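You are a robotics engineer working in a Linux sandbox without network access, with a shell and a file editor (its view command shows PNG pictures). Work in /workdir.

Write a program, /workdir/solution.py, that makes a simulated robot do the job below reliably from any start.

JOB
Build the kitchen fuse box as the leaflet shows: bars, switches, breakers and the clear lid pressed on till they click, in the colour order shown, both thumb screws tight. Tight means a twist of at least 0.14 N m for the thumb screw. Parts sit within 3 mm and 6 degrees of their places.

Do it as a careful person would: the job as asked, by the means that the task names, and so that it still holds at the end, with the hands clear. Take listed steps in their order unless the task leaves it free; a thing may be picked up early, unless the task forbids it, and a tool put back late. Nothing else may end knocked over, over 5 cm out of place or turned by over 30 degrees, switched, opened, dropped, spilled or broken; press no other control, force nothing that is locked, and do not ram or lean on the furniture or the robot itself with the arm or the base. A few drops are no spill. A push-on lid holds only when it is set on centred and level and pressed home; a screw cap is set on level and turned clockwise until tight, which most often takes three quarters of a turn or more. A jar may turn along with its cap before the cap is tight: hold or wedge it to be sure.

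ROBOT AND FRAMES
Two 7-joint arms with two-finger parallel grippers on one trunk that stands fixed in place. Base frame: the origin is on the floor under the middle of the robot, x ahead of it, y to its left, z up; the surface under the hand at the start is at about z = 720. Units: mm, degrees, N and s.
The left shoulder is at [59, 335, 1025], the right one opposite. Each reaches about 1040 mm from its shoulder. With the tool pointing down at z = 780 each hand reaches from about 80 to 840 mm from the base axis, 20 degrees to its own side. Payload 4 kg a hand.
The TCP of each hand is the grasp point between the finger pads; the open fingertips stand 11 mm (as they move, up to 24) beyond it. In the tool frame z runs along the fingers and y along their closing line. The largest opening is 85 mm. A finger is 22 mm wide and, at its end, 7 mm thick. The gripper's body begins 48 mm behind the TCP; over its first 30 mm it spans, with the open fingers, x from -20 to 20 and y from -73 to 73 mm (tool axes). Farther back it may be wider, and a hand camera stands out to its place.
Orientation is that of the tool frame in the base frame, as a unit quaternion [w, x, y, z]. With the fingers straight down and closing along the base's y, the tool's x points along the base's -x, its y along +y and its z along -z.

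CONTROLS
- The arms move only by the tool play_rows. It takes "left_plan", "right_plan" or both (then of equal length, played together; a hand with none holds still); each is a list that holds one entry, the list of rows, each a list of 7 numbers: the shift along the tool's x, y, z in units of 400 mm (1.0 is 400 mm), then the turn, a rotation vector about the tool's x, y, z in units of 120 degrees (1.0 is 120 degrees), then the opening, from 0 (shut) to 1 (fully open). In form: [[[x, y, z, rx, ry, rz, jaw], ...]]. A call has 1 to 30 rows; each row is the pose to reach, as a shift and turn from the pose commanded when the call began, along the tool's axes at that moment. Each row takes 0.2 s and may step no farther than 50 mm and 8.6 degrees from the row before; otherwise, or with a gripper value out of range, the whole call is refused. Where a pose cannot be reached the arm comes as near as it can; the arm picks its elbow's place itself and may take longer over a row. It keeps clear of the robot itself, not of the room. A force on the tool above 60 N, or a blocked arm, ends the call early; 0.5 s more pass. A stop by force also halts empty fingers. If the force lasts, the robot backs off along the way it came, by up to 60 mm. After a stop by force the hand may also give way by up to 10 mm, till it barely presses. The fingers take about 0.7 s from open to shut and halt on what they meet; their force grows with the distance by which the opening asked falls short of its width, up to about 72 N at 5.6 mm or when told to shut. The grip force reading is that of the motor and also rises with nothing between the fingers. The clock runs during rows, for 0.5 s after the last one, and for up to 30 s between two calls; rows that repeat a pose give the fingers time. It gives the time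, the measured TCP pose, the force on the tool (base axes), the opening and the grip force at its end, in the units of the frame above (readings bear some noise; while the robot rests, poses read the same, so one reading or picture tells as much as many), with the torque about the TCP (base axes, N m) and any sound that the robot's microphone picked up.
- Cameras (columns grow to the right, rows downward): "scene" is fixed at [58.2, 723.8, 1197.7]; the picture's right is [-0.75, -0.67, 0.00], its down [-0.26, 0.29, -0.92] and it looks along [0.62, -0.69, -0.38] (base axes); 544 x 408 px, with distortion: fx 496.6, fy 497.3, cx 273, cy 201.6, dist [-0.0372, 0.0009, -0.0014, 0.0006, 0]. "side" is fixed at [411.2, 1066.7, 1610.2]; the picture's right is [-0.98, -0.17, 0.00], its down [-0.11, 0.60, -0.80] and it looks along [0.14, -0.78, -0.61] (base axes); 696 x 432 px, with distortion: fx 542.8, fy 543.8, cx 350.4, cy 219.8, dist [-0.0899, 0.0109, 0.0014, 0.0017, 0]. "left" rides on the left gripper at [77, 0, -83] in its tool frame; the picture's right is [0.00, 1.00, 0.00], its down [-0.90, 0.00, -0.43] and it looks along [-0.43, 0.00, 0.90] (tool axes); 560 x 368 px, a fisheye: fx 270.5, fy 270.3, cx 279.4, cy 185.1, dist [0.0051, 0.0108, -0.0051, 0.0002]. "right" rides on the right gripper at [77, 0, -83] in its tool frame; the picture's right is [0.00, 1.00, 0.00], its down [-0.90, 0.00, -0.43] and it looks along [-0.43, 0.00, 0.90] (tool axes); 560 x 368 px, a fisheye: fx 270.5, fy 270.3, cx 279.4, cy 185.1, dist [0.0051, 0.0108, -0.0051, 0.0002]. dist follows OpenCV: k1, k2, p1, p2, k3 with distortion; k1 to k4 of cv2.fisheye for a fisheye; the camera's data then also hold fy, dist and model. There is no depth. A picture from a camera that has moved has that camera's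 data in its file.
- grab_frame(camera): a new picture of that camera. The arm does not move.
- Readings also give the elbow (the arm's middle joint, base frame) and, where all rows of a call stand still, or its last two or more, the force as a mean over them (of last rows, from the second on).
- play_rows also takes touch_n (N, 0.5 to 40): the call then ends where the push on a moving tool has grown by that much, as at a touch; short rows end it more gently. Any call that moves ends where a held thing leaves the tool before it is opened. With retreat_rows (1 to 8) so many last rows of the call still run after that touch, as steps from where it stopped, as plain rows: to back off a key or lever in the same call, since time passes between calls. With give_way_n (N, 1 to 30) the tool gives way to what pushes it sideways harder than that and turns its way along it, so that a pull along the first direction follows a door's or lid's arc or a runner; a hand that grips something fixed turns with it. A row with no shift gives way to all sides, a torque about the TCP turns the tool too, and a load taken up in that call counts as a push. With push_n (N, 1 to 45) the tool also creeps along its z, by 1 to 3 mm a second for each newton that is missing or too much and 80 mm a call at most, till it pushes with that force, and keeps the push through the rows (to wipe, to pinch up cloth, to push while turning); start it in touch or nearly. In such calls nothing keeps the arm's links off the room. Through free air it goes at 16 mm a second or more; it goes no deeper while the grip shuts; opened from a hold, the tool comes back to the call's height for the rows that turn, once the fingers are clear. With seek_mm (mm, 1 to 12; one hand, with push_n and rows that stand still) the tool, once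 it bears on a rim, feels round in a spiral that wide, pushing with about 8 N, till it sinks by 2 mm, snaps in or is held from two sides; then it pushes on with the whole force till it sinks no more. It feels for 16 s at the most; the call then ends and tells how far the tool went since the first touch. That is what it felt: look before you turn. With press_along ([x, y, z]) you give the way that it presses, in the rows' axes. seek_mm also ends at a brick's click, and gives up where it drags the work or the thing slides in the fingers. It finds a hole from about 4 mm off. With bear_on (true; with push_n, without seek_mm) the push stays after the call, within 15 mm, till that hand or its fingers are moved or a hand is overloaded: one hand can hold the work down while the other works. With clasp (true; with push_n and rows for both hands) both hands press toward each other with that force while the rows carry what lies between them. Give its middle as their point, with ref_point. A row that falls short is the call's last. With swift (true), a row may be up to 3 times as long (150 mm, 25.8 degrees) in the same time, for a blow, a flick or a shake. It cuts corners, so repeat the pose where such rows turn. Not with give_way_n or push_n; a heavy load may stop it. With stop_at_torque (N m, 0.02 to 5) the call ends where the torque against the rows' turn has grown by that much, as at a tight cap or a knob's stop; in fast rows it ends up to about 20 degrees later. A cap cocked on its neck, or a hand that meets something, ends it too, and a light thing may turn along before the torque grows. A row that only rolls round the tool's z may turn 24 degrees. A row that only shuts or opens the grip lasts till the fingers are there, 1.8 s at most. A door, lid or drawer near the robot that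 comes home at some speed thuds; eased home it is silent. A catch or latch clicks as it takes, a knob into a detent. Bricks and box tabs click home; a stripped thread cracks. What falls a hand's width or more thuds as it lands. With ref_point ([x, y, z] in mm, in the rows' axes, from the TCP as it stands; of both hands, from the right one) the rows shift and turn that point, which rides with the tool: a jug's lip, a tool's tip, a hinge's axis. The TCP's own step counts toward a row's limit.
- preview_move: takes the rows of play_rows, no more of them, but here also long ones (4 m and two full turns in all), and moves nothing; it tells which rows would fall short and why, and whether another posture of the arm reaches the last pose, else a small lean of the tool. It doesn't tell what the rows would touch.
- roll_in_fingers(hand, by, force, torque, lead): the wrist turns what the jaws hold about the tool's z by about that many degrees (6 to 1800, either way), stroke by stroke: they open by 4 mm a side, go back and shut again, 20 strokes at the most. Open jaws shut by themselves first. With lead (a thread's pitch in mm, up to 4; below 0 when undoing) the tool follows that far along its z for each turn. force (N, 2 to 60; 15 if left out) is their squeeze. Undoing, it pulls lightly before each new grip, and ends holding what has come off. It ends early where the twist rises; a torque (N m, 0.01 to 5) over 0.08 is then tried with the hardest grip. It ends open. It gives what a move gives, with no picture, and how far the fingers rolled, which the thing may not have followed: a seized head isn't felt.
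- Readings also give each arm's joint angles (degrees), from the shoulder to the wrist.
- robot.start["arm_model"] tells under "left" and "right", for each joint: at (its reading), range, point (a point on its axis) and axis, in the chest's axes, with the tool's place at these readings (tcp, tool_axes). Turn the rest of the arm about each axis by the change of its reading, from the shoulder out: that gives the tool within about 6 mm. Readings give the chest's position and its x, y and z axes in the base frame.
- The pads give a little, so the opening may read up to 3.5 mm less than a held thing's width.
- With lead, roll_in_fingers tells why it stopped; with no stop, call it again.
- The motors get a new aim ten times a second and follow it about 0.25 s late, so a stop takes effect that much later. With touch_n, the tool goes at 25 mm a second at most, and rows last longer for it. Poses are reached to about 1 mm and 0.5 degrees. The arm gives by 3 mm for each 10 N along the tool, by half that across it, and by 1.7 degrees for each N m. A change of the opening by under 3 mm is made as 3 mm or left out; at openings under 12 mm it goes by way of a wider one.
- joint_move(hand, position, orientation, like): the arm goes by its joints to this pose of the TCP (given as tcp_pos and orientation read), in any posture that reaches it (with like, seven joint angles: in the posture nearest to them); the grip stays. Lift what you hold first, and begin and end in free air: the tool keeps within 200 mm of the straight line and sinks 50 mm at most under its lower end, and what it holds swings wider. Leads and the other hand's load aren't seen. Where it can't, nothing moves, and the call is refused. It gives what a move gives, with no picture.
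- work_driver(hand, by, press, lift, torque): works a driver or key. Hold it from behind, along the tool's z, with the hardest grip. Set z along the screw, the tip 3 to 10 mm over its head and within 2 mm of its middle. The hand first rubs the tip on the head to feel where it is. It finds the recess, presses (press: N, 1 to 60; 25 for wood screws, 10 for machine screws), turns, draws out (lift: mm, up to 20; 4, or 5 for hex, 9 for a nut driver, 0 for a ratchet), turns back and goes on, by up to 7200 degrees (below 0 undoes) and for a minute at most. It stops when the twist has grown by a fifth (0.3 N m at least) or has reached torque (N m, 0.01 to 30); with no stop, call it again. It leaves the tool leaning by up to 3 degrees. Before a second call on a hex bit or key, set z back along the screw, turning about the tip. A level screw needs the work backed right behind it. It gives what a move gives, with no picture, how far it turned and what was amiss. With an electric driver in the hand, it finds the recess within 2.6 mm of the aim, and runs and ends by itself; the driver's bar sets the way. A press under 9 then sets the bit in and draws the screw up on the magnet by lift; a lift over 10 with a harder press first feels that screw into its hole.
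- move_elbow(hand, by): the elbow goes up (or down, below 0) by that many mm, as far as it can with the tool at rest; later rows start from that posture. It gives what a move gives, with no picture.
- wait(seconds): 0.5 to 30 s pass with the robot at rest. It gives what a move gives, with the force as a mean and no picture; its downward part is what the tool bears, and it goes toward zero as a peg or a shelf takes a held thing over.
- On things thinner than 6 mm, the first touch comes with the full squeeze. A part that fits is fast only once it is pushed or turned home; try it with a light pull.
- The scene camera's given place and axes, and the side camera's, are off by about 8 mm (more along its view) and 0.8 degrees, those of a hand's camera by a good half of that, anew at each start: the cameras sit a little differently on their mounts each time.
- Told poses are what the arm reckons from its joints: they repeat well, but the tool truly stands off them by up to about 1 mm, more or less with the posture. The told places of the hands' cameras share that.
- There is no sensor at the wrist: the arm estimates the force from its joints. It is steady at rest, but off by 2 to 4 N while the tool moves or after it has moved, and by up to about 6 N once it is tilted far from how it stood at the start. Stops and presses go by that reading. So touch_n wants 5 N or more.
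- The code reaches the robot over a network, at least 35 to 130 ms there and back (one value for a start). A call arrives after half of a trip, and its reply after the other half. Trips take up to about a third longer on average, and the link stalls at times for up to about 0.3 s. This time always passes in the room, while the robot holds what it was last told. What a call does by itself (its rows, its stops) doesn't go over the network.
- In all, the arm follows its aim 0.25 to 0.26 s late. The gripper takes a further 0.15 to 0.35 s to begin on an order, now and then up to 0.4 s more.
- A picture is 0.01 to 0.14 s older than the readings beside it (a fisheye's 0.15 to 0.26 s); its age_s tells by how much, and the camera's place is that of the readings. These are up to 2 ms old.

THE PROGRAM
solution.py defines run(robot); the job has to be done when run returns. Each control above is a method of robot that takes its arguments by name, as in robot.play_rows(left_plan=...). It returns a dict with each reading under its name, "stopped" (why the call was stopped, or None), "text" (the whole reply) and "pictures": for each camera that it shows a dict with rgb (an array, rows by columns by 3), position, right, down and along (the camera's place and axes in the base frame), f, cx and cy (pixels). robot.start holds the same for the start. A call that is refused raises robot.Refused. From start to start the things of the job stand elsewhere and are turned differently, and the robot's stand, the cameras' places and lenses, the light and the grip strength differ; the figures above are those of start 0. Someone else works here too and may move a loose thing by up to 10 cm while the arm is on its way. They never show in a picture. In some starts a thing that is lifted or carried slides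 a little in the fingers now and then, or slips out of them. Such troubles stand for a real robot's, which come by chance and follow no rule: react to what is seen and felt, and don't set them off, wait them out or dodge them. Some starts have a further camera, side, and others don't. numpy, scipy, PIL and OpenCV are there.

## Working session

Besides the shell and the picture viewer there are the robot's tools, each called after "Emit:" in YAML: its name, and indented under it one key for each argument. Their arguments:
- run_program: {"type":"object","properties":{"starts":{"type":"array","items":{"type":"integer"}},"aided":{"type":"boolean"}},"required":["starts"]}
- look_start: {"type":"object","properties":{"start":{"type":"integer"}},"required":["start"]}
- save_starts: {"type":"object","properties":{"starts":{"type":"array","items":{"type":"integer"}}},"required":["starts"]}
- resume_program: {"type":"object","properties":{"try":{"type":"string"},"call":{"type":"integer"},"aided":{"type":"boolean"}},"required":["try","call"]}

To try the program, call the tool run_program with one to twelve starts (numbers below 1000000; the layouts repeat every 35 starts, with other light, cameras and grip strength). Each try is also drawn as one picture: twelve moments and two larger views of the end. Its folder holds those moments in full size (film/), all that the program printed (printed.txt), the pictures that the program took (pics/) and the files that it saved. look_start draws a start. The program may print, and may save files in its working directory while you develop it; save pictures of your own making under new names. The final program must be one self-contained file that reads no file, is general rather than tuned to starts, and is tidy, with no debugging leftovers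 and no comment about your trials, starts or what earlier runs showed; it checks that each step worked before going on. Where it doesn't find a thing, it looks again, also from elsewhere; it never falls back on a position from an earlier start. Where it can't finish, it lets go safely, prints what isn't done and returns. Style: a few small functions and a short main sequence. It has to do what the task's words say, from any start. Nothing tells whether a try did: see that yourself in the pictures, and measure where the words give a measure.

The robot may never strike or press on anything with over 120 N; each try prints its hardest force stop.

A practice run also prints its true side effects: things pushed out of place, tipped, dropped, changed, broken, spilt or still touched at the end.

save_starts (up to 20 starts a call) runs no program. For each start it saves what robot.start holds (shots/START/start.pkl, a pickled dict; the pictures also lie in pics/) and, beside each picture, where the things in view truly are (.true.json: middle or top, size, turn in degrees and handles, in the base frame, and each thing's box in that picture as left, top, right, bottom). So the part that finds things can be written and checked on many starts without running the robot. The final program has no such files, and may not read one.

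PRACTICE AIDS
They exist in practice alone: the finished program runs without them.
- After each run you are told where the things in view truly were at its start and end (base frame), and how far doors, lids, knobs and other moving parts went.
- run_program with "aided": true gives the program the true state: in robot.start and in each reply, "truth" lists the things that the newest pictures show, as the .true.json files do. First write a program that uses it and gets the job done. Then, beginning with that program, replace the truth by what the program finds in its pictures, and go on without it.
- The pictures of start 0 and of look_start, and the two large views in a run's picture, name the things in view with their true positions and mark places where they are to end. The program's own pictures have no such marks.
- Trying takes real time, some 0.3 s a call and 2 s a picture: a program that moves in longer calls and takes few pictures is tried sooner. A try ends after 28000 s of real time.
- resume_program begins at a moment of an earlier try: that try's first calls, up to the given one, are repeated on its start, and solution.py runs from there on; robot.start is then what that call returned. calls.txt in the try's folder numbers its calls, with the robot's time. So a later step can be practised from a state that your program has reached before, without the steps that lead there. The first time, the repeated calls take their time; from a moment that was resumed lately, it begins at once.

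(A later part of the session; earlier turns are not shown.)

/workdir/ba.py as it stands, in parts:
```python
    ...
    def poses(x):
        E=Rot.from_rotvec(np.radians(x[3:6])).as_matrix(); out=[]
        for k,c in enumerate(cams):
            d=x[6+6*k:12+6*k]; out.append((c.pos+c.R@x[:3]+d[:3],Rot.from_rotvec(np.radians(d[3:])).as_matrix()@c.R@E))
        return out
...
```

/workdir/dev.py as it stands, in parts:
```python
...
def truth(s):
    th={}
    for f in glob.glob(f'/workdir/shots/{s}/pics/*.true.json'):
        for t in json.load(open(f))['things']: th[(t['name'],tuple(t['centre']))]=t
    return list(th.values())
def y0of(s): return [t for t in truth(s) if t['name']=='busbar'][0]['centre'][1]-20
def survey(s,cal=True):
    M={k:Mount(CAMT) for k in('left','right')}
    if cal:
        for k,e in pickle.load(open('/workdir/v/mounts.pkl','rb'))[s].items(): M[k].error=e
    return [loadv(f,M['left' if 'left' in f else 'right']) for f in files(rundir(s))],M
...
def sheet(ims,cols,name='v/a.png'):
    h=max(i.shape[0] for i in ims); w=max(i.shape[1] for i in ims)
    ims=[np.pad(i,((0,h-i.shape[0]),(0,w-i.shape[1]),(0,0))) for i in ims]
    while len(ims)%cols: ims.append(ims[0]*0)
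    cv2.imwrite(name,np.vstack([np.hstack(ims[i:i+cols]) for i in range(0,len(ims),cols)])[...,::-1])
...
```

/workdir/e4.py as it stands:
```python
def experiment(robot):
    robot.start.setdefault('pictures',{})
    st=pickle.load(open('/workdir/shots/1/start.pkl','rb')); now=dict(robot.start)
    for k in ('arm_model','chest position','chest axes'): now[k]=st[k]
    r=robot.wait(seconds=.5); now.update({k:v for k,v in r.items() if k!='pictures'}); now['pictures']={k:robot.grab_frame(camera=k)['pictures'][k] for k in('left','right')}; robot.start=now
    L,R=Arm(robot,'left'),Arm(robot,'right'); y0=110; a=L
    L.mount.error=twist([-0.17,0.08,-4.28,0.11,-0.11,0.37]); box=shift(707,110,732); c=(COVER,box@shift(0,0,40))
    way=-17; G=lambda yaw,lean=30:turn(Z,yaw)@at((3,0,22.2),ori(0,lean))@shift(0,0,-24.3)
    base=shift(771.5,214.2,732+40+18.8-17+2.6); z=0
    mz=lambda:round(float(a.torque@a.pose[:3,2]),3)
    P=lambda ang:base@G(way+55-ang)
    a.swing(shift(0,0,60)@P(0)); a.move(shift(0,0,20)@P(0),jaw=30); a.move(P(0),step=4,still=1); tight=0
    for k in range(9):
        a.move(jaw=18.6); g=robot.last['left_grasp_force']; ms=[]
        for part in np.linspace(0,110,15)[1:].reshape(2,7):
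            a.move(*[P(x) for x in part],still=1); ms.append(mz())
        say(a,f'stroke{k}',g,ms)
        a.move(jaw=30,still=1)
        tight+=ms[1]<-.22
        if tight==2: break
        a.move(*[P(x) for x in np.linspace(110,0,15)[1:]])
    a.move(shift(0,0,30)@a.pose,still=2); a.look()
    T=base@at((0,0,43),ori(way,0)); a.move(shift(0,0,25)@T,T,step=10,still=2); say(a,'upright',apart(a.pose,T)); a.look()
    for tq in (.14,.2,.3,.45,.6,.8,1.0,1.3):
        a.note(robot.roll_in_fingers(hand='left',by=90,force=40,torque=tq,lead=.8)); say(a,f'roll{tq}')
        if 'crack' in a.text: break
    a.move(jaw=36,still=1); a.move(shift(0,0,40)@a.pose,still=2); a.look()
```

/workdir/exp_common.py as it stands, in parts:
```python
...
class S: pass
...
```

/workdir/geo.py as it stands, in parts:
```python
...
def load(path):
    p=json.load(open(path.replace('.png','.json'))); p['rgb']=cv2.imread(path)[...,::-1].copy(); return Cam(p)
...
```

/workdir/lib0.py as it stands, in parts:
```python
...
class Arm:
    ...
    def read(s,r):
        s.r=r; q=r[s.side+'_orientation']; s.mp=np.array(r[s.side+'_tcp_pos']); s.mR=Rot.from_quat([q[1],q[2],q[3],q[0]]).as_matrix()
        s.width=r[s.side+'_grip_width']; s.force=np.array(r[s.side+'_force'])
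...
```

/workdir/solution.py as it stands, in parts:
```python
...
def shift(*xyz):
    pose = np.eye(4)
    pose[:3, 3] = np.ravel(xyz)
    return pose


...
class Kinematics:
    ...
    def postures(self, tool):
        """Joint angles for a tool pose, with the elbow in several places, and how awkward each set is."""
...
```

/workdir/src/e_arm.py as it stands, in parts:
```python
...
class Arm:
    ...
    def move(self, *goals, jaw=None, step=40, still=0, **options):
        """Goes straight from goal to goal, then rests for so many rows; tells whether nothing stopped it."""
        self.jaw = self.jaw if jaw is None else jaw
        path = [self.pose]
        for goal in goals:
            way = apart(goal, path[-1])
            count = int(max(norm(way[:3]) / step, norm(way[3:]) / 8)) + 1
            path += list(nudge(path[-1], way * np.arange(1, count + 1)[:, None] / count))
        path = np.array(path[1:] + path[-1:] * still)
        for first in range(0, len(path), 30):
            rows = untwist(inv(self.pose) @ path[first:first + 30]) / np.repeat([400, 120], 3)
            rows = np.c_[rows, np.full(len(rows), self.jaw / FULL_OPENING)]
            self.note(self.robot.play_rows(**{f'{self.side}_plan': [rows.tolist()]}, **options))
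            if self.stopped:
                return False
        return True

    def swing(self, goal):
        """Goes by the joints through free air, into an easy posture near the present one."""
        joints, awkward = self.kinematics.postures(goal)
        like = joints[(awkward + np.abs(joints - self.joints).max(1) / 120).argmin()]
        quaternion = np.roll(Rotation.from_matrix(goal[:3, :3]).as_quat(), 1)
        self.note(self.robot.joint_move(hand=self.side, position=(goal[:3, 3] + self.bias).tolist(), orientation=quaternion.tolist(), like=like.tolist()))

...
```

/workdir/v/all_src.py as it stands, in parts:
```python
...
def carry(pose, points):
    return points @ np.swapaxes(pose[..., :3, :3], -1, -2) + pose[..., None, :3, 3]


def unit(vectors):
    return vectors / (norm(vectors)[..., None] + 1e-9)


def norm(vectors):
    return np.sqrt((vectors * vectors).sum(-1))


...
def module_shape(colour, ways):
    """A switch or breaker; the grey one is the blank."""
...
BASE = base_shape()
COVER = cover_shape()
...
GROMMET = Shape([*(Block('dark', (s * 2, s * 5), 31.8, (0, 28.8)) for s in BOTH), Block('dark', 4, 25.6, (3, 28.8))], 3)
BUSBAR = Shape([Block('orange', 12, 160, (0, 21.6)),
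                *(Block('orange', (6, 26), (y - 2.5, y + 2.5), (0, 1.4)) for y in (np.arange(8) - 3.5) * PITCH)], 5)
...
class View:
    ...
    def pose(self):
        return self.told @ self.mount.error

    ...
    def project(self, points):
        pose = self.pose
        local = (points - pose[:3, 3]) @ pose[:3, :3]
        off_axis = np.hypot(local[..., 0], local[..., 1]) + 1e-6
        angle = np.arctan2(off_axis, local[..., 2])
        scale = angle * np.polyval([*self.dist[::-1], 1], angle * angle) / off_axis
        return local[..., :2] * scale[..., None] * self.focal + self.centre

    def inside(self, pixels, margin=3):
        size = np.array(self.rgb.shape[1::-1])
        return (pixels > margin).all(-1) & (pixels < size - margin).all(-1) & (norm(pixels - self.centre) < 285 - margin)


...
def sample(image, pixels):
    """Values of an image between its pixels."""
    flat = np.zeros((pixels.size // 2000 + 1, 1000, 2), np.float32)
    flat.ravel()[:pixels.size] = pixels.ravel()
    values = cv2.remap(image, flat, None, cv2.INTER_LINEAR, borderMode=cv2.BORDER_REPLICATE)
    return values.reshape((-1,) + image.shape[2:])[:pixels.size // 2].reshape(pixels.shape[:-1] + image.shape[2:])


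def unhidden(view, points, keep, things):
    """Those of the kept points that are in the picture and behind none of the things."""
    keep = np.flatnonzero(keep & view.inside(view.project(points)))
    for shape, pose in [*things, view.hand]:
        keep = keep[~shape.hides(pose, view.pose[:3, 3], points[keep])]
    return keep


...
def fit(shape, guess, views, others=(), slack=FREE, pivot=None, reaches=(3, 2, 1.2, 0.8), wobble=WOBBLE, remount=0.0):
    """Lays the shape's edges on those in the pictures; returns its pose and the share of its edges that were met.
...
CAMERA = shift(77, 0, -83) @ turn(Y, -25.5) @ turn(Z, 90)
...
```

```bash
cd /workdir; python3 - <<'EOF'
import pickle,numpy as np
log=pickle.load(open('runs/015_start1/log.pkl','rb'))
for n,name,kw,r,p in log[:16]:
    if 'left_tcp_pos' in r: print(n,name,r['t'],r['left_tcp_pos'],r['left_joint angles'],r['left_grip_width'],r['left_grasp_force'],r['left_ft_torque'],kw.get('like',''), [l for l in r['text'].split('\n') if 'reach' in l])
log=pickle.load(open('runs/014_start1/log.pkl','rb'))
for n,name,kw,r,p in log[22:40]+log[-14:]:
    if 'left_tcp_pos' in r: print(n,name,r['t'],r['left_tcp_pos'],r['left_joint angles'],r['left_grip_width'],r['left_grasp_force'])
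EOF
```

```text
1 wait 401.9 [769.2, 214.9, 867.2] [9.2, 77.4, -13.5, 2.2, 14.1, 100.6, 127.7] 36.4 0.0 [0.23, -0.09, -0.05]  []
4 joint_move 416.5 [762.6, 208.9, 881.3] [9.1, 55.6, -26.6, 61.5, -123.5, -62.2, 93.5] 36.4 0.0 [0.24, -0.19, -0.06] [9.860258050842361, 54.69198432431824, -24.2770935704352, 61.80113124257568, -126.06213959162494, -61.17981392947178, 94.58201485024699] []
5 play_rows 417.7 [763.0, 209.2, 842.3] [9.1, 58.3, -25.8, 63.1, -121.9, -58.9, 90.8] 30.2 0.1 [0.2, -0.41, -0.03]  []
6 play_rows 419.7 [762.9, 208.6, 821.4] [9.1, 59.6, -25.1, 64.4, -120.6, -56.5, 88.4] 30.2 0.1 [0.14, -0.2, 0.04]  []
7 play_rows 421.8 [761.3, 217.5, 821.1] [-17.0, 59.9, -47.6, 80.5, -112.4, -34.2, 143.0] 19.4 6.2 [0.23, -0.18, 0.29]  []
8 play_rows 423.9 [763.3, 221.1, 821.8] [-28.4, 87.0, -94.8, 72.8, -89.2, -65.7, 175.4] 19.4 6.0 [0.06, -0.16, 0.14]  ['left hand out of reach, approached as far as the arm can: row 4 (row 4: joint 7 at its end (1 is at the shoulder); short by 1.0 mm and 8.0 degrees)']
9 play_rows 425.0 [763.6, 220.9, 823.1] [-28.4, 86.9, -94.9, 72.8, -89.3, -65.7, 175.4] 30.2 0.0 [-0.05, -0.15, 0.11]  []
10 play_rows 425.8 [763.4, 220.8, 822.8] [-28.4, 86.9, -94.9, 72.8, -89.3, -65.7, 175.4] 30.2 0.0 [-0.03, -0.17, 0.11]  ['left hand out of reach, approached as far as the arm can: row 1 (row 1: joint 7 at its end (1 is at the shoulder); short by 1.0 mm and 8.0 degrees)']
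11 play_rows 429.6 [762.0, 217.3, 822.8] [-25.6, 84.3, -90.8, 80.4, -76.0, -67.9, 138.5] 20.2 6.9 [0.06, -0.3, 0.11]  []
12 play_rows 431.1 [762.8, 221.4, 822.5] [-28.2, 89.0, -98.5, 72.9, -86.3, -68.5, 175.4] 20.2 7.0 [0.16, -0.45, 0.35]  ['left hand out of reach, approached as far as the arm can: row 4 (row 4: joint 7 at its end (1 is at the shoulder); short by 1.0 mm and 8.0 degrees)']
13 play_rows 433.1 [762.7, 221.4, 822.4] [-28.2, 89.0, -98.4, 73.0, -86.3, -68.4, 175.3] 30.2 0.2 [0.2, -0.32, 0.31]  []
14 play_rows 433.9 [762.8, 221.4, 822.6] [-28.2, 89.0, -98.4, 73.0, -86.3, -68.4, 175.3] 30.2 0.1 [0.19, -0.34, 0.31]  ['left hand out of reach, approached as far as the arm can: row 1 (row 1: joint 7 at its end (1 is at the shoulder); short by 3.0 mm and 8.0 degrees)']
15 play_rows 437.7 [762.1, 217.5, 822.1] [-25.2, 86.9, -94.8, 80.1, -73.2, -71.6, 139.5] 19.4 5.8 [0.2, -0.34, 0.25]  []
16 play_rows 439.1 [763.2, 220.6, 822.1] [-28.4, 87.8, -96.2, 73.1, -87.9, -66.5, 175.2] 19.4 6.1 [0.11, -0.26, 0.23]  ['left hand out of reach, approached as far as the arm can: row 4 (row 4: joint 7 at its end (1 is at the shoulder); short by 2.0 mm and 8.0 degrees)']
23 play_rows 157.5 [761.8, 211.5, 831.3] [16.5, 52.1, -1.8, 73.6, 35.5, 35.8, -65.2] 19.4 64.2
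24 play_rows 161.3 [767.6, 224.6, 833.4] [-22.5, 75.6, -66.6, 49.2, 38.0, 64.5, 57.7] 19.4 62.8
25 play_rows 162.4 [767.4, 224.1, 834.3] [-22.6, 75.3, -66.4, 49.9, 38.3, 63.9, 57.3] 30.2 0.0
26 play_rows 165.9 [763.1, 209.0, 833.1] [19.7, 56.3, -1.2, 63.5, 35.3, 49.6, -79.0] 30.2 0.1
27 play_rows 167.4 [762.0, 211.3, 834.6] [15.1, 51.8, -4.6, 74.1, 39.7, 36.2, -68.0] 17.3 0.4
28 play_rows 169.6 [761.2, 216.0, 833.7] [-2.5, 50.9, -22.1, 80.8, 42.6, 25.2, -35.2] 17.3 0.7
29 play_rows 170.6 [761.3, 215.9, 833.8] [-2.4, 50.9, -22.1, 80.8, 42.6, 25.3, -35.2] 17.3 0.4
30 play_rows 171.7 [761.3, 216.0, 833.7] [-2.4, 50.9, -22.0, 80.8, 42.6, 25.3, -35.2] 30.2 0.1
31 play_rows 173.9 [763.6, 208.7, 833.8] [21.3, 56.1, 1.9, 64.1, 32.7, 48.2, -78.3] 30.2 0.1
32 play_rows 175.2 [761.1, 211.8, 834.5] [15.3, 51.6, -3.9, 74.3, 38.3, 35.7, -67.0] 17.3 0.6
33 play_rows 178.6 [768.2, 225.1, 833.1] [-22.1, 75.6, -66.8, 48.9, 39.0, 64.9, 56.9] 17.6 0.3
34 play_rows 179.8 [768.0, 223.8, 832.8] [-22.1, 75.6, -66.7, 49.1, 39.0, 64.7, 56.7] 30.2 0.1
35 play_rows 183.3 [763.4, 209.8, 833.7] [19.5, 55.9, -1.4, 64.5, 35.8, 48.4, -79.8] 30.2 0.0
36 play_rows 184.5 [761.5, 211.3, 834.0] [14.7, 52.0, -5.3, 73.7, 39.9, 36.9, -67.5] 17.6 0.7
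37 play_rows 186.5 [761.4, 216.2, 833.5] [-4.0, 51.4, -24.3, 80.9, 44.8, 25.5, -34.8] 17.6 1.1
38 play_rows 187.4 [761.4, 216.1, 833.6] [-4.0, 51.4, -24.3, 80.9, 44.8, 25.5, -34.9] 17.6 0.9
39 play_rows 188.6 [761.4, 216.1, 833.6] [-4.0, 51.4, -24.3, 80.9, 44.8, 25.5, -34.9] 30.2 0.0
40 play_rows 190.5 [763.2, 209.5, 833.9] [20.3, 55.9, 0.0, 64.3, 34.6, 48.4, -79.4] 30.2 0.1
101 play_rows 297.0 [766.5, 222.8, 835.3] [-22.3, 74.6, -64.7, 49.9, 36.1, 63.6, 58.1] 32.0 0.1
102 play_rows 298.1 [766.2, 223.1, 865.9] [-22.0, 72.3, -65.1, 48.4, 34.8, 66.3, 57.8] 32.0 0.0
104 play_rows 301.5 [770.3, 214.6, 828.4] [5.3, 76.6, -37.8, 15.0, 36.6, 91.4, 2.4] 32.0 0.0
106 roll_in_fingers 309.3 [771.0, 215.3, 828.4] [6.3, 76.2, -27.4, 13.9, 26.5, 91.4, 94.3] 29.2 0.1
107 roll_in_fingers 324.4 [771.1, 214.7, 828.4] [6.6, 76.6, -26.6, 13.0, 25.7, 91.9, 124.7] 29.9 0.0
108 roll_in_fingers 339.1 [771.4, 214.7, 828.6] [7.0, 76.8, -25.6, 12.2, 25.0, 92.3, 155.1] 28.8 0.1
109 roll_in_fingers 361.5 [771.4, 214.4, 828.4] [7.7, 77.1, -20.4, 10.9, 20.3, 93.1, 126.3] 29.2 0.2
110 roll_in_fingers 376.2 [771.1, 214.4, 828.3] [7.8, 77.0, -20.0, 11.1, 20.0, 93.0, 156.0] 29.9 0.1
111 roll_in_fingers 397.8 [771.6, 214.5, 827.7] [8.5, 78.0, -15.7, 8.3, 16.1, 94.6, 126.7] 29.2 0.0
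112 play_rows 398.9 [771.6, 214.5, 827.7] [8.5, 78.0, -15.7, 8.3, 16.1, 94.6, 126.7] 36.4 0.0
113 play_rows 400.7 [769.4, 214.7, 867.0] [9.2, 77.4, -13.5, 2.2, 14.1, 100.6, 127.7] 36.4 0.1
```

```bash
cd /workdir; python3 - <<'EOF'
s=open('src/e_arm.py').read()
s=s.replace('''    def swing(self, goal):
        """Goes by the joints through free air, into an easy posture near the present one."""
        joints, awkward = self.kinematics.postures(goal)
        like = joints[(awkward + np.abs(joints - self.joints).max(1) / 120).argmin()]
''','''    def swing(self, goal, *later):
        """Goes by the joints through free air, into a posture that also suits the later poses."""
        joints, awkward = map(np.array, zip(*map(self.kinematics.postures, (goal, *later))))
        wraps = np.abs(np.diff(joints, axis=0)).max((0, 2), initial=0) > 180
        like = joints[0, (awkward.max(0) + 50 * wraps + np.abs(joints[0] - self.joints).max(1) / 200).argmin()]
''')
s=s.replace("            if self.stopped:\n","            if self.stopped or 'out of reach' in self.text:\n")
open('src/e_arm.py','w').write(s)
s=open('e4.py').read()
s=s.replace("a.swing(shift(0,0,60)@P(0))","a.swing(shift(0,0,60)@P(0),P(55),P(110))").replace("jaw=18.6","jaw=17.3")
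open('e4.py','w').write(s)
EOF
cat src/*.py exp_common.py e4.py > solution.py
```

```text
(no output)
```

Emit:
resume_program:
  try: "014_start1"
  call: 173

```text
start 1: the program ran to its end; ended at 639 s after 57 calls; force stops 0; side effects: none; picture: runs/016_start1/film.png
truly, at the start (base frame, mm): cable grommet middle [524.0, 231.0, 746.0], turned -123.0 degrees; cable grommet middle [540.0, 146.0, 746.0], turned -90.0 degrees; cable grommet middle [540.0, 82.0, 746.0], turned -90.0 degrees; busbar middle [592.0, 130.0, 743.0], turned -90.0 degrees; fuse box cover middle [707.0, 393.0, 749.0], turned -90.0 degrees; blue neutral bar middle [503.0, -131.0, 734.0], turned 86.0 degrees; green earth bar middle [519.0, -199.0, 738.0], turned -170.0 degrees; main switch middle [755.0, -75.0, 770.0], turned -90.0 degrees; earth leakage switch middle [653.0, -200.0, 770.0], turned -90.0 degrees; purple breaker middle [755.0, -265.0, 770.0], turned -90.0 degrees; blue breaker middle [653.0, -65.0, 770.0], turned -90.0 degrees; black breaker middle [755.0, -175.0, 770.0], turned -90.0 degrees; black breaker middle [653.0, -135.0, 770.0], turned -90.0 degrees; orange breaker middle [653.0, -265.0, 770.0], turned -90.0 degrees; green breaker middle [755.0, -130.0, 770.0], turned -90.0 degrees; blank module middle [755.0, -220.0, 765.0], turned -90.0 degrees
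truly, at the end (base frame, mm): cable grommet middle [524.0, 231.0, 746.0], turned -123.0 degrees; cable grommet middle [540.0, 146.0, 746.0], turned -90.0 degrees; cable grommet middle [540.0, 82.0, 746.0], turned -90.0 degrees; busbar middle [592.0, 130.0, 743.0], turned -90.0 degrees; fuse box cover middle [707.0, 110.0, 789.0], turned -90.0 degrees; blue neutral bar middle [503.0, -131.0, 734.0], turned 86.0 degrees; green earth bar middle [516.0, -199.0, 737.0], turned -171.0 degrees; main switch middle [755.0, -75.0, 770.0], turned -90.0 degrees; earth leakage switch middle [653.0, -200.0, 770.0], turned -90.0 degrees; purple breaker middle [755.0, -265.0, 770.0], turned -90.0 degrees; blue breaker middle [653.0, -65.0, 770.0], turned -90.0 degrees; black breaker middle [755.0, -175.0, 770.0], turned -90.0 degrees; black breaker middle [653.0, -135.0, 770.0], turned -90.0 degrees; orange breaker middle [653.0, -265.0, 770.0], turned -90.0 degrees; green breaker middle [755.0, -130.0, 770.0], turned -90.0 degrees; blank module middle [755.0, -220.0, 765.0], turned -90.0 degrees
[8 t420] stroke0 [769.2 224.  819.6] F [0.4 0.4 0. ] M [0.12 0.02 0.21] w 20.2  0.0 [0.016, -0.173]
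[12 t430] stroke1 [769.1 223.3 819.8] F [ 3.6 -3.3  0.5] M [ 0.09 -0.12  0.19] w 19.4  0.1 [-0.096, -0.094]
[16 t440] stroke2 [768.8 223.8 819.6] F [-0.3 -0.2  0.5] M [0.29 0.   0.21] w 20.2  0.1 [0.036, -0.138]
[20 t449] stroke3 [768.8 224.  819.5] F [-1.7  1.7  0.1] M [ 0.11 -0.31  0.17] w 20.2  0.0 [-0.013, 0.019]
[24 t459] stroke4 [768.8 222.9 819.1] F [2.2 0.  1.6] M [ 0.25 -0.03  0.22] w 19.4  0.1 [0.002, -0.136]
[28 t468] stroke5 [769.3 224.2 819.2] F [-1.8  1.6  1.3] M [ 0.21 -0.19  0.27] w 20.2  0.0 [0.039, -0.11]
[32 t477] stroke6 [768.8 223.6 820.2] F [0.5 1.7 2.6] M [ 0.   -0.2   0.11] w 20.2  0.0 [-0.071, -0.0]
[36 t486] stroke7 [769.  223.3 819.5] F [2.1 0.6 0.7] M [-0.15 -0.14  0.19] w 19.4  0.1 [0.008, -0.121]
[40 t496] stroke8 [769.  222.8 820.3] F [-0.7 -0.8  3.3] M [-0.02 -0.21  0.15] w 20.2  0.0 [-0.075, -0.034]
[45 t505] upright [771.4 214.2 818.8] F [-0.7 -0.1  1.6] M [ 0.02 -0.05 -0.05] w 29.9  [-0.07  0.03 -0.57  0.14 -0.6   0.09]
[47 t513] roll0.14 [772.7 213.8 819.1] F [-2.2 -0.9  2.1] M [ 0.1  -0.43  0.03] w 29.2 fingers rolled: 90.0 | strokes: 2
[48 t528] roll0.2 [772.5 214.2 819.3] F [-2.3  0.2  1.5] M [-0.03 -0.28  0.1 ] w 29.9 fingers rolled: 90.0 | strokes: 2
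[49 t543] roll0.3 [772.5 214.1 819. ] F [-1.1  0.6  0.9] M [-0.05 -0.01 -0.05] w 28.8 fingers rolled: 90.0 | strokes: 2
[50 t567] roll0.45 [772.5 214.8 819.6] F [-0.8 -0.6  1.6] M [-0.01 -0.12  0.01] w 29.2 fingers rolled: 65.0 | strokes: 2 | stopped: the twist at the wrist rose to the torque asked for
[51 t580] roll0.6 [772.3 214.7 819.7] F [-0.7 -0.7  1.6] M [ 0.03 -0.19  0.02] w 29.2 fingers rolled: 1.0 | strokes: 2 | stopped: the twist at the wrist rose to the torque asked for
[52 t597] roll0.8 [774.1 214.5 819.8] F [-1.2 -0.1  1. ] M [-0.07 -0.12  0.02] w 29.2 fingers rolled: 90.0 | strokes: 2
[53 t621] roll1.0 [772.6 213.7 820.2] F [-0.6 -0.6  0.9] M [ 0.14 -0.06  0.05] w 29.2 fingers rolled: 90.0 | strokes: 2
[54 t636] roll1.3 [771.6 213.9 820.7] F [-2.4 -0.3  1.8] M [ 0.19 -0.35 -0.07] w 29.2 fingers rolled: 90.0 | strokes: 2
```

```bash
cd /workdir; cut -c1-260 runs/016_start1/printed.txt | head -12
```

```text
[8 t420] stroke0 [769.2 224.  819.6] F [0.4 0.4 0. ] M [0.12 0.02 0.21] w 20.2  0.0 [0.016, -0.173]
[12 t430] stroke1 [769.1 223.3 819.8] F [ 3.6 -3.3  0.5] M [ 0.09 -0.12  0.19] w 19.4  0.1 [-0.096, -0.094]
[16 t440] stroke2 [768.8 223.8 819.6] F [-0.3 -0.2  0.5] M [0.29 0.   0.21] w 20.2  0.1 [0.036, -0.138]
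[20 t449] stroke3 [768.8 224.  819.5] F [-1.7  1.7  0.1] M [ 0.11 -0.31  0.17] w 20.2  0.0 [-0.013, 0.019]
[24 t459] stroke4 [768.8 222.9 819.1] F [2.2 0.  1.6] M [ 0.25 -0.03  0.22] w 19.4  0.1 [0.002, -0.136]
[28 t468] stroke5 [769.3 224.2 819.2] F [-1.8  1.6  1.3] M [ 0.21 -0.19  0.27] w 20.2  0.0 [0.039, -0.11]
[32 t477] stroke6 [768.8 223.6 820.2] F [0.5 1.7 2.6] M [ 0.   -0.2   0.11] w 20.2  0.0 [-0.071, -0.0]
[36 t486] stroke7 [769.  223.3 819.5] F [2.1 0.6 0.7] M [-0.15 -0.14  0.19] w 19.4  0.1 [0.008, -0.121]
[40 t496] stroke8 [769.  222.8 820.3] F [-0.7 -0.8  3.3] M [-0.02 -0.21  0.15] w 20.2  0.0 [-0.075, -0.034]
[45 t505] upright [771.4 214.2 818.8] F [-0.7 -0.1  1.6] M [ 0.02 -0.05 -0.05] w 29.9  [-0.07  0.03 -0.57  0.14 -0.6   0.09]
[47 t513] roll0.14 [772.7 213.8 819.1] F [-2.2 -0.9  2.1] M [ 0.1  -0.43  0.03] w 29.2 fingers rolled: 90.0 | strokes: 2
[48 t528] roll0.2 [772.5 214.2 819.3] F [-2.3  0.2  1.5] M [-0.03 -0.28  0.1 ] w 29.9 fingers rolled: 90.0 | strokes: 2
```

```bash
cd /workdir
sed -i 's/^CAMT=.*/CAMT=CAMERA/' dev.py
cat > t8.py <<'EOF'
exec(open('/workdir/dev.py').read())
for s in (0,3,5,12,19,24,34):
    vs,M=survey(s); y0=y0of(s); out=[]
    for v in vs:
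        g=np.stack(np.meshgrid(np.arange(525,795,8.),np.arange(y0-390,y0+400,8.),[732.]),-1).reshape(-1,3)
        k=unhidden(v,g,np.ones(len(g),bool),[]); c=sample(v.rgb,v.project(g[k])); l=np.log(c+1)
        m=(l[:,1]-l[:,0]>0.0)&(l[:,1]-l[:,2]>.14)&(l[:,1]-l[:,2]<.6)
        md=np.median(l[m],0); out.append('%3.0f %5.2f %5.2f'%(np.exp(md[1]),md[0]-md[1],md[2]-md[1]))
    print(s,' | '.join(out))
vs,M=survey(1); y0=y0of(1)
ims=[v.rgb.astype(np.uint8) for v in vs if v.pose[1,3]<y0-300 or (v.pose[0,3]>700 and abs(v.pose[1,3]-y0-95)<100)]
sheet(ims,2)
EOF
python3 t8.py
```

```text
0 115 -0.01 -0.20 | 103 -0.07 -0.19 | 108 -0.02 -0.22 | 112 -0.07 -0.21 | 106 -0.02 -0.24 |  97 -0.09 -0.23 | 113 -0.01 -0.23 | 110 -0.06 -0.20 | 133 -0.01 -0.22 | 102 -0.07 -0.20 | 119 -0.01 -0.23 | 106 -0.06 -0.20
3 132 -0.09 -0.27 |  94 -0.01 -0.25 |  99 -0.12 -0.39 |  91 -0.03 -0.28 |  96 -0.11 -0.37 |  93 -0.04 -0.28 | 119 -0.07 -0.30 |  79 -0.02 -0.29 | 109 -0.05 -0.28 |  89 -0.04 -0.29 |  95 -0.04 -0.28 |  93 -0.01 -0.26
5 124 -0.03 -0.29 | 100 -0.02 -0.29 | 114 -0.02 -0.29 |  88 -0.04 -0.30 | 105 -0.10 -0.36 |  74 -0.03 -0.35 | 106 -0.01 -0.30 |  84 -0.01 -0.32 | 120 -0.02 -0.29 |  87 -0.02 -0.30 | 120 -0.01 -0.29 |  95 -0.01 -0.30
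12  97 -0.02 -0.28 | 104 -0.05 -0.29 |  84 -0.04 -0.31 |  85 -0.05 -0.32 |  92 -0.03 -0.30 |  89 -0.08 -0.34 |  91 -0.03 -0.31 |  79 -0.05 -0.31 |  87 -0.02 -0.30 |  78 -0.04 -0.32 | 100 -0.01 -0.31 |  88 -0.05 -0.32
19 123 -0.04 -0.27 | 133 -0.03 -0.22 | 123 -0.05 -0.28 | 135 -0.08 -0.31 | 106 -0.06 -0.27 | 132 -0.16 -0.37 | 124 -0.04 -0.26 | 123 -0.03 -0.31 | 126 -0.04 -0.27 | 136 -0.02 -0.29 | 136 -0.04 -0.26 | 124 -0.00 -0.27
24 124 -0.01 -0.24 |  93 -0.04 -0.25 | 113 -0.01 -0.26 |  91 -0.05 -0.25 |  97 -0.02 -0.28 | 104 -0.07 -0.25 | 106 -0.02 -0.28 |  88 -0.05 -0.25 | 107 -0.01 -0.28 |  88 -0.05 -0.25 |  98 -0.01 -0.28 |  96 -0.03 -0.25
34 123 -0.02 -0.19 | 134 -0.09 -0.22 | 127 -0.03 -0.21 |  99 -0.24 -0.28 | 114 -0.03 -0.21 |  87 -0.20 -0.31 | 125 -0.02 -0.20 |  77 -0.10 -0.24 | 112 -0.02 -0.20 |  77 -0.07 -0.21 | 101 -0.02 -0.21 |  77 -0.15 -0.29
```

View /workdir/v/a.png

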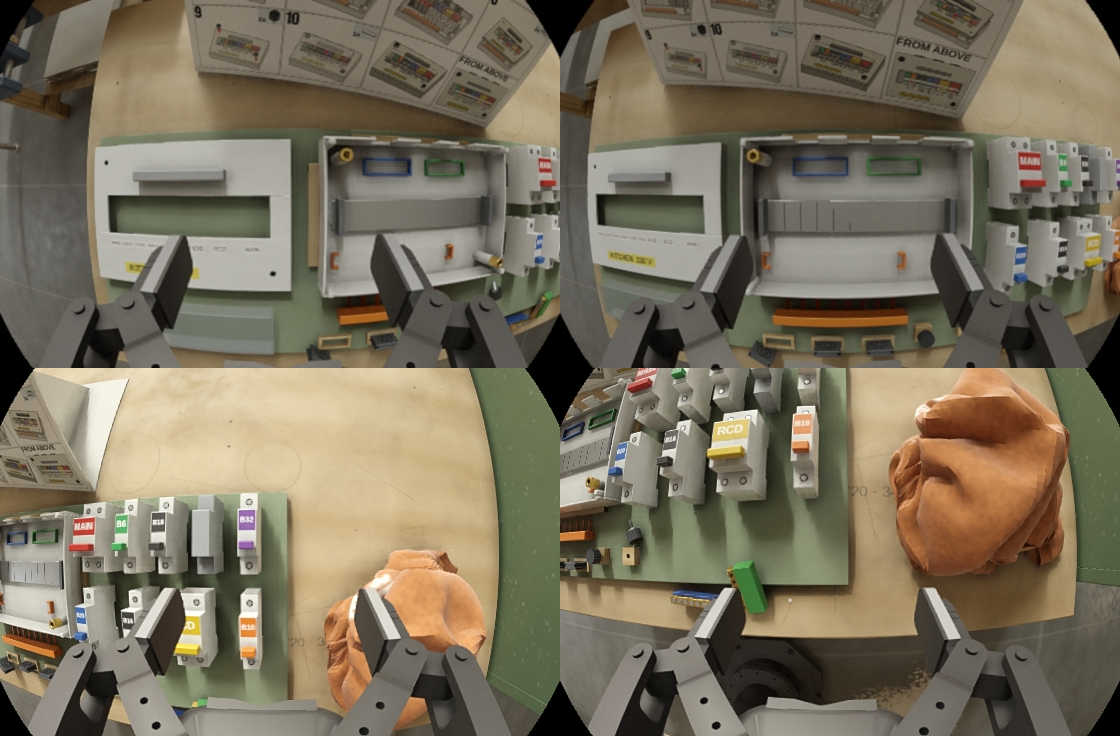

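```bash
cd /workdir; cat >> dev.py <<'EOF'
KIND={'main switch':('red',2),'earth leakage switch':('yellow',2),'purple breaker':('purple',1),'blue breaker':('blue',1),'black breaker':('dark',1),'orange breaker':('orange',1),'green breaker':('green',1),'blank module':('grey',1)}
EOF
cat > t9.py <<'EOF'
exec(open('/workdir/dev.py').read())
import collections
SH={k:module_shape(*v) for k,v in KIND.items()}
data=[]
for s in range(35):
    vs,M=survey(s); y0=y0of(s); box,q=fit(BASE,shift(707,y0,732),vs); items=[(BASE,box)]
    for t in truth(s):
        c=np.array(t['centre'])
        if t['tilt']==0 and t['yaw']==-90 and t['foot_top_z'][0]==732:
            sh={**SH,'fuse box cover':COVER,'busbar':BUSBAR,'cable grommet':GROMMET}.get(t['name'])
            if sh is None or (t['name'] in SH and c[0] not in(653,755)): continue
            T=shift(c[0]-10*(sh is BUSBAR),c[1],732); items.append((sh,fit(sh,T,vs,items,slack=(2,2,1,.1,.1,1))[0]))
    wb={}
    for k,v in enumerate(vs):
        rows=[]
        for sh,T in items:
            P=carry(T,sh.face); N=sh.face_out@T[:3,:3].T; S=unit(v.pose[:3,3]-P)
            keep=unhidden(v,P,((S*N).sum(1)>.35)&(S[:,2]>.6),items)
            c=sample(v.rgb,v.project(P[keep]))
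            for i,cc in zip(keep,c): rows.append((('box ' if sh is BASE else 'bus ' if sh is BUSBAR else 'gro ' if sh is GROMMET else '')+sh.blocks[sh.face_block[i]].colour+(' top' if N[i,2]>.5 else ' side'),*cc))
        for name,xs,ys,z in (('mat',(520,795),(-395,400),732),('wood',(465,505),(-430,430),720),('wood2',(810,900),(-600,-250),720),('cloth',(570,670),(-580,-500),780)):
            g=np.stack(np.meshgrid(np.arange(*xs,9.),y0+np.arange(*ys,9.),[z]),-1).reshape(-1,3)
            keep=unhidden(v,g,unit(v.pose[:3,3]-g)[:,2]>.6,items)
            for cc in sample(v.rgb,v.project(g[keep])): rows.append((name,*cc))
        ref=np.percentile(v.rgb[20:250,100:460].mean(-1),[50,75,90])
        data.append((s,k,'left' in v.name,np.array([r[0] for r in rows]),np.array([r[1:] for r in rows],np.float32),ref))
pickle.dump(data,open('v/colours.pkl','wb'))
EOF
time python3 t9.py; cat > t10.py <<'EOF'
import pickle,numpy as np,collections
np.set_printoptions(precision=2,suppress=True,linewidth=160)
data=pickle.load(open('v/colours.pkl','rb'))
wb={}
for s,k,l,n,c,ref in data: wb.setdefault((s,l),[]).append(c[np.isin(n,['box white top','box white side'])])
wb={k:np.median(np.log(np.vstack(v)+4),0) for k,v in wb.items()}
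W=np.array(list(wb.values())); print('wb',np.percentile(W-W.mean(1,keepdims=True),[0,10,50,90,100],axis=0), np.exp(np.percentile(W.mean(1),[0,10,50,90,100])))
for mode in ('p75','cam'):
  out=collections.defaultdict(list)
  for s,k,l,n,c,ref in data:
    L=np.log(c+4)-wb[s,l]+wb[s,l].mean(); f=np.c_[L[:,0]-L[:,1],L[:,2]-L[:,1],L.mean(1)-(np.log(ref[1]+4) if mode=='p75' else wb[s,l].mean())]
    for u in np.unique(n): out[u].append(f[n==u])
  for u,f in sorted(out.items()):
    f=np.vstack(f); p=np.percentile(f,[10,50,90],axis=0)
    if mode=='p75': print('%-18s %6d'%(u,len(f)),p[:,0],p[:,1],p[:,2])
    elif u in('white top','grey top','gro dark top','mat','wood'): print(mode,u,p[:,2])
EOF
python3 t10.py
```

```text
wb [[ 0.01 -0.02 -0.13]
 [ 0.02  0.   -0.09]
 [ 0.05  0.01 -0.06]
 [ 0.08  0.02 -0.03]
 [ 0.11  0.03 -0.02]] [109.04 122.67 135.11 157.57 198.92]
blue side             561 [-0.45 -0.27 -0.12] [0.28 0.44 0.56] [-0.85 -0.59 -0.34]
blue top             3801 [-0.45 -0.22 -0.08] [0.18 0.35 0.52] [-0.53 -0.18  0.15]
box blue side        3245 [-0.29 -0.18 -0.08] [0.25 0.41 0.53] [-1.54 -1.11 -0.77]
box blue top         6680 [-0.23 -0.15 -0.08] [0.22 0.32 0.4 ] [-0.89 -0.55 -0.23]
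box brass side        967 [0.14 0.18 0.22] [-0.71 -0.58 -0.4 ] [-0.74 -0.52 -0.35]
box brass top        1454 [0.07 0.14 0.18] [-0.58 -0.47 -0.22] [-0.55 -0.23  0.13]
box green side       3550 [-0.55 -0.39 -0.22] [-0.64 -0.45 -0.27] [-1.55 -1.1  -0.77]
box green top        7605 [-0.38 -0.29 -0.18] [-0.39 -0.29 -0.17] [-0.75 -0.48 -0.2 ]
box grey side        6701 [-0.02  0.01  0.04] [-0.04  0.01  0.05] [-1.44 -1.01 -0.69]
box grey top         3702 [-0.03 -0.01  0.  ] [0.02 0.04 0.06] [-0.63 -0.37 -0.15]
box orange side      1207 [0.3  0.53 0.68] [-0.73 -0.47 -0.18] [-1.26 -0.87 -0.53]
box orange top       2899 [0.25 0.37 0.45] [-0.46 -0.32 -0.16] [-0.59 -0.35 -0.14]
box steel side       3452 [-0.01  0.01  0.02] [-0.04 -0.01  0.01] [-0.51 -0.26 -0.13]
box steel top       49037 [-0.03 -0.01  0.02] [-0.01  0.02  0.06] [-0.45 -0.04  0.42]
box white side      72496 [-0.01  0.01  0.06] [-0.11 -0.03  0.01] [-0.72 -0.27  0.06]
box white top      217757 [-0.02 -0.    0.02] [-0.04  0.01  0.03] [-0.46  0.02  0.25]
bus orange side      9484 [0.22 0.61 0.75] [-1.16 -0.72 -0.29] [-1.55 -1.23 -0.64]
bus orange top      18431 [0.26 0.47 0.57] [-0.9  -0.68 -0.24] [-1.34 -0.41 -0.06]
cloth                8513 [0.33 0.42 0.56] [-0.54 -0.44 -0.31] [-0.98 -0.45 -0.14]
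dark side             819 [-0.    0.02  0.06] [-0.07 -0.02  0.01] [-1.32 -1.08 -0.7 ]
dark top             5368 [-0.02  0.    0.03] [-0.01  0.02  0.04] [-1.04 -0.42  0.07]
green side            324 [-0.82 -0.62 -0.44] [-0.61 -0.5  -0.37] [-1.03 -0.83 -0.63]
green top            1971 [-0.76 -0.39 -0.13] [-0.51 -0.27 -0.06] [-0.59 -0.23  0.14]
grey side            7366 [-0.03 -0.01  0.01] [-0.04  0.    0.03] [-0.83 -0.54 -0.3 ]
grey top             5098 [-0.03 -0.02 -0.01] [0.03 0.04 0.06] [-0.27 -0.05  0.08]
gro dark side        8111 [0.   0.08 0.16] [-0.26 -0.08  0.03] [-1.69 -1.1  -0.37]
gro dark top         6236 [-0.03 -0.01  0.03] [-0.05  0.02  0.05] [-0.7  -0.54 -0.36]
mat                307772 [-0.08 -0.06  0.11] [-0.27 -0.18 -0.04] [-1.   -0.4  -0.08]
orange side           400 [0.32 0.47 0.58] [-0.79 -0.53 -0.25] [-0.69 -0.45 -0.23]
orange top           1999 [0.14 0.29 0.45] [-0.77 -0.27 -0.08] [-0.39 -0.01  0.25]
purple side           150 [0.24 0.36 0.44] [0.42 0.59 0.7 ] [-0.87 -0.6  -0.44]
purple top           1470 [0.06 0.18 0.36] [0.18 0.34 0.6 ] [-0.31 -0.1   0.14]
red side              247 [0.79 1.04 1.23] [-0.17 -0.11 -0.06] [-1.25 -1.   -0.74]
red top              4213 [0.17 0.8  1.11] [-0.13 -0.05  0.02] [-0.85 -0.48  0.11]
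steel top            3487 [-0.03 -0.01  0.02] [-0.02  0.02  0.05] [-0.46 -0.02  0.34]
white side         183460 [-0.02 -0.    0.02] [-0.07 -0.03  0.  ] [-0.53 -0.18  0.07]
white top          109781 [-0.02 -0.01  0.01] [-0.01  0.02  0.04] [-0.09  0.18  0.34]
wood                68295 [0.05 0.11 0.14] [-0.26 -0.21 -0.08] [-0.38 -0.08  0.11]
wood2               43055 [0.02 0.08 0.1 ] [-0.19 -0.15 -0.11] [-0.11 -0.    0.1 ]
yellow side           631 [0.09 0.14 0.21] [-1.17 -0.85 -0.46] [-0.67 -0.37 -0.16]
yellow top           6689 [0.02 0.05 0.11] [-1.   -0.53 -0.2 ] [-0.3   0.03  0.25]
cam grey top [-0.23  0.04  0.21]
cam gro dark top [-0.71 -0.54 -0.38]
cam mat [-0.98 -0.39 -0.07]
cam white top [-0.06  0.23  0.36]
cam wood [-0.37 -0.11  0.07]
real	1m42.006s
user	2m53.531s
sys	0m1.103s
```

```bash
cd /workdir; cat >> dev.py <<'EOF'
def ortho(vs,xr,yr,z,res=1.,grid=0,origin=(0,0)):
    u,w=np.meshgrid(np.arange(yr[1],yr[0],-res),np.arange(xr[1],xr[0],-res)); P=np.stack([w+origin[0],u+origin[1],0*u+z],-1)
    best=np.full(u.shape,1e9); out=np.zeros(u.shape+(3,),np.uint8)
    for v in vs:
        px=v.project(P); ok=v.inside(px)&(px[...,1]<232)|v.inside(px)&(np.abs(px[...,0]-280)<60)&(px[...,1]<300); d=norm(P-v.pose[:3,3])+1e4*~ok; m=d<best
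        out[m]=cv2.remap(v.rgb,px.astype(np.float32),None,cv2.INTER_CUBIC).clip(0,255)[m]; best=np.minimum(best,d)
    if grid:
        for y in range(int(np.ceil(yr[0]/grid))*grid,yr[1],grid):
            c=int((yr[1]-y)/res); out[::4,c%out.shape[1]]=(255,0,255); cv2.putText(out,str(y),(c+2,12),0,.4,(255,255,0),1)
        for x in range(int(np.ceil(xr[0]/grid))*grid,xr[1],grid):
            c=int((xr[1]-x)/res); out[c%out.shape[0],::4]=(255,0,255); cv2.putText(out,str(x),(2,c-2),0,.4,(255,255,0),1)
    return out
EOF
python3 - <<'EOF'
exec(open('/workdir/dev.py').read())
vs,M=survey(1); box,q=fit(BASE,shift(707,110,732),vs)
a=ortho(vs,(-270,260),(-660,500),732,.62,50,box[:2,3])
vs,M=survey(18); box,q=fit(BASE,shift(707,-40,732),vs)
b=ortho(vs,(-200,-60),(-190,170),738,.2,10,box[:2,3])
sheet([a],1,'v/a.png'); sheet([b],1,'v/b.png')
EOF
```

```text
(no output)
```

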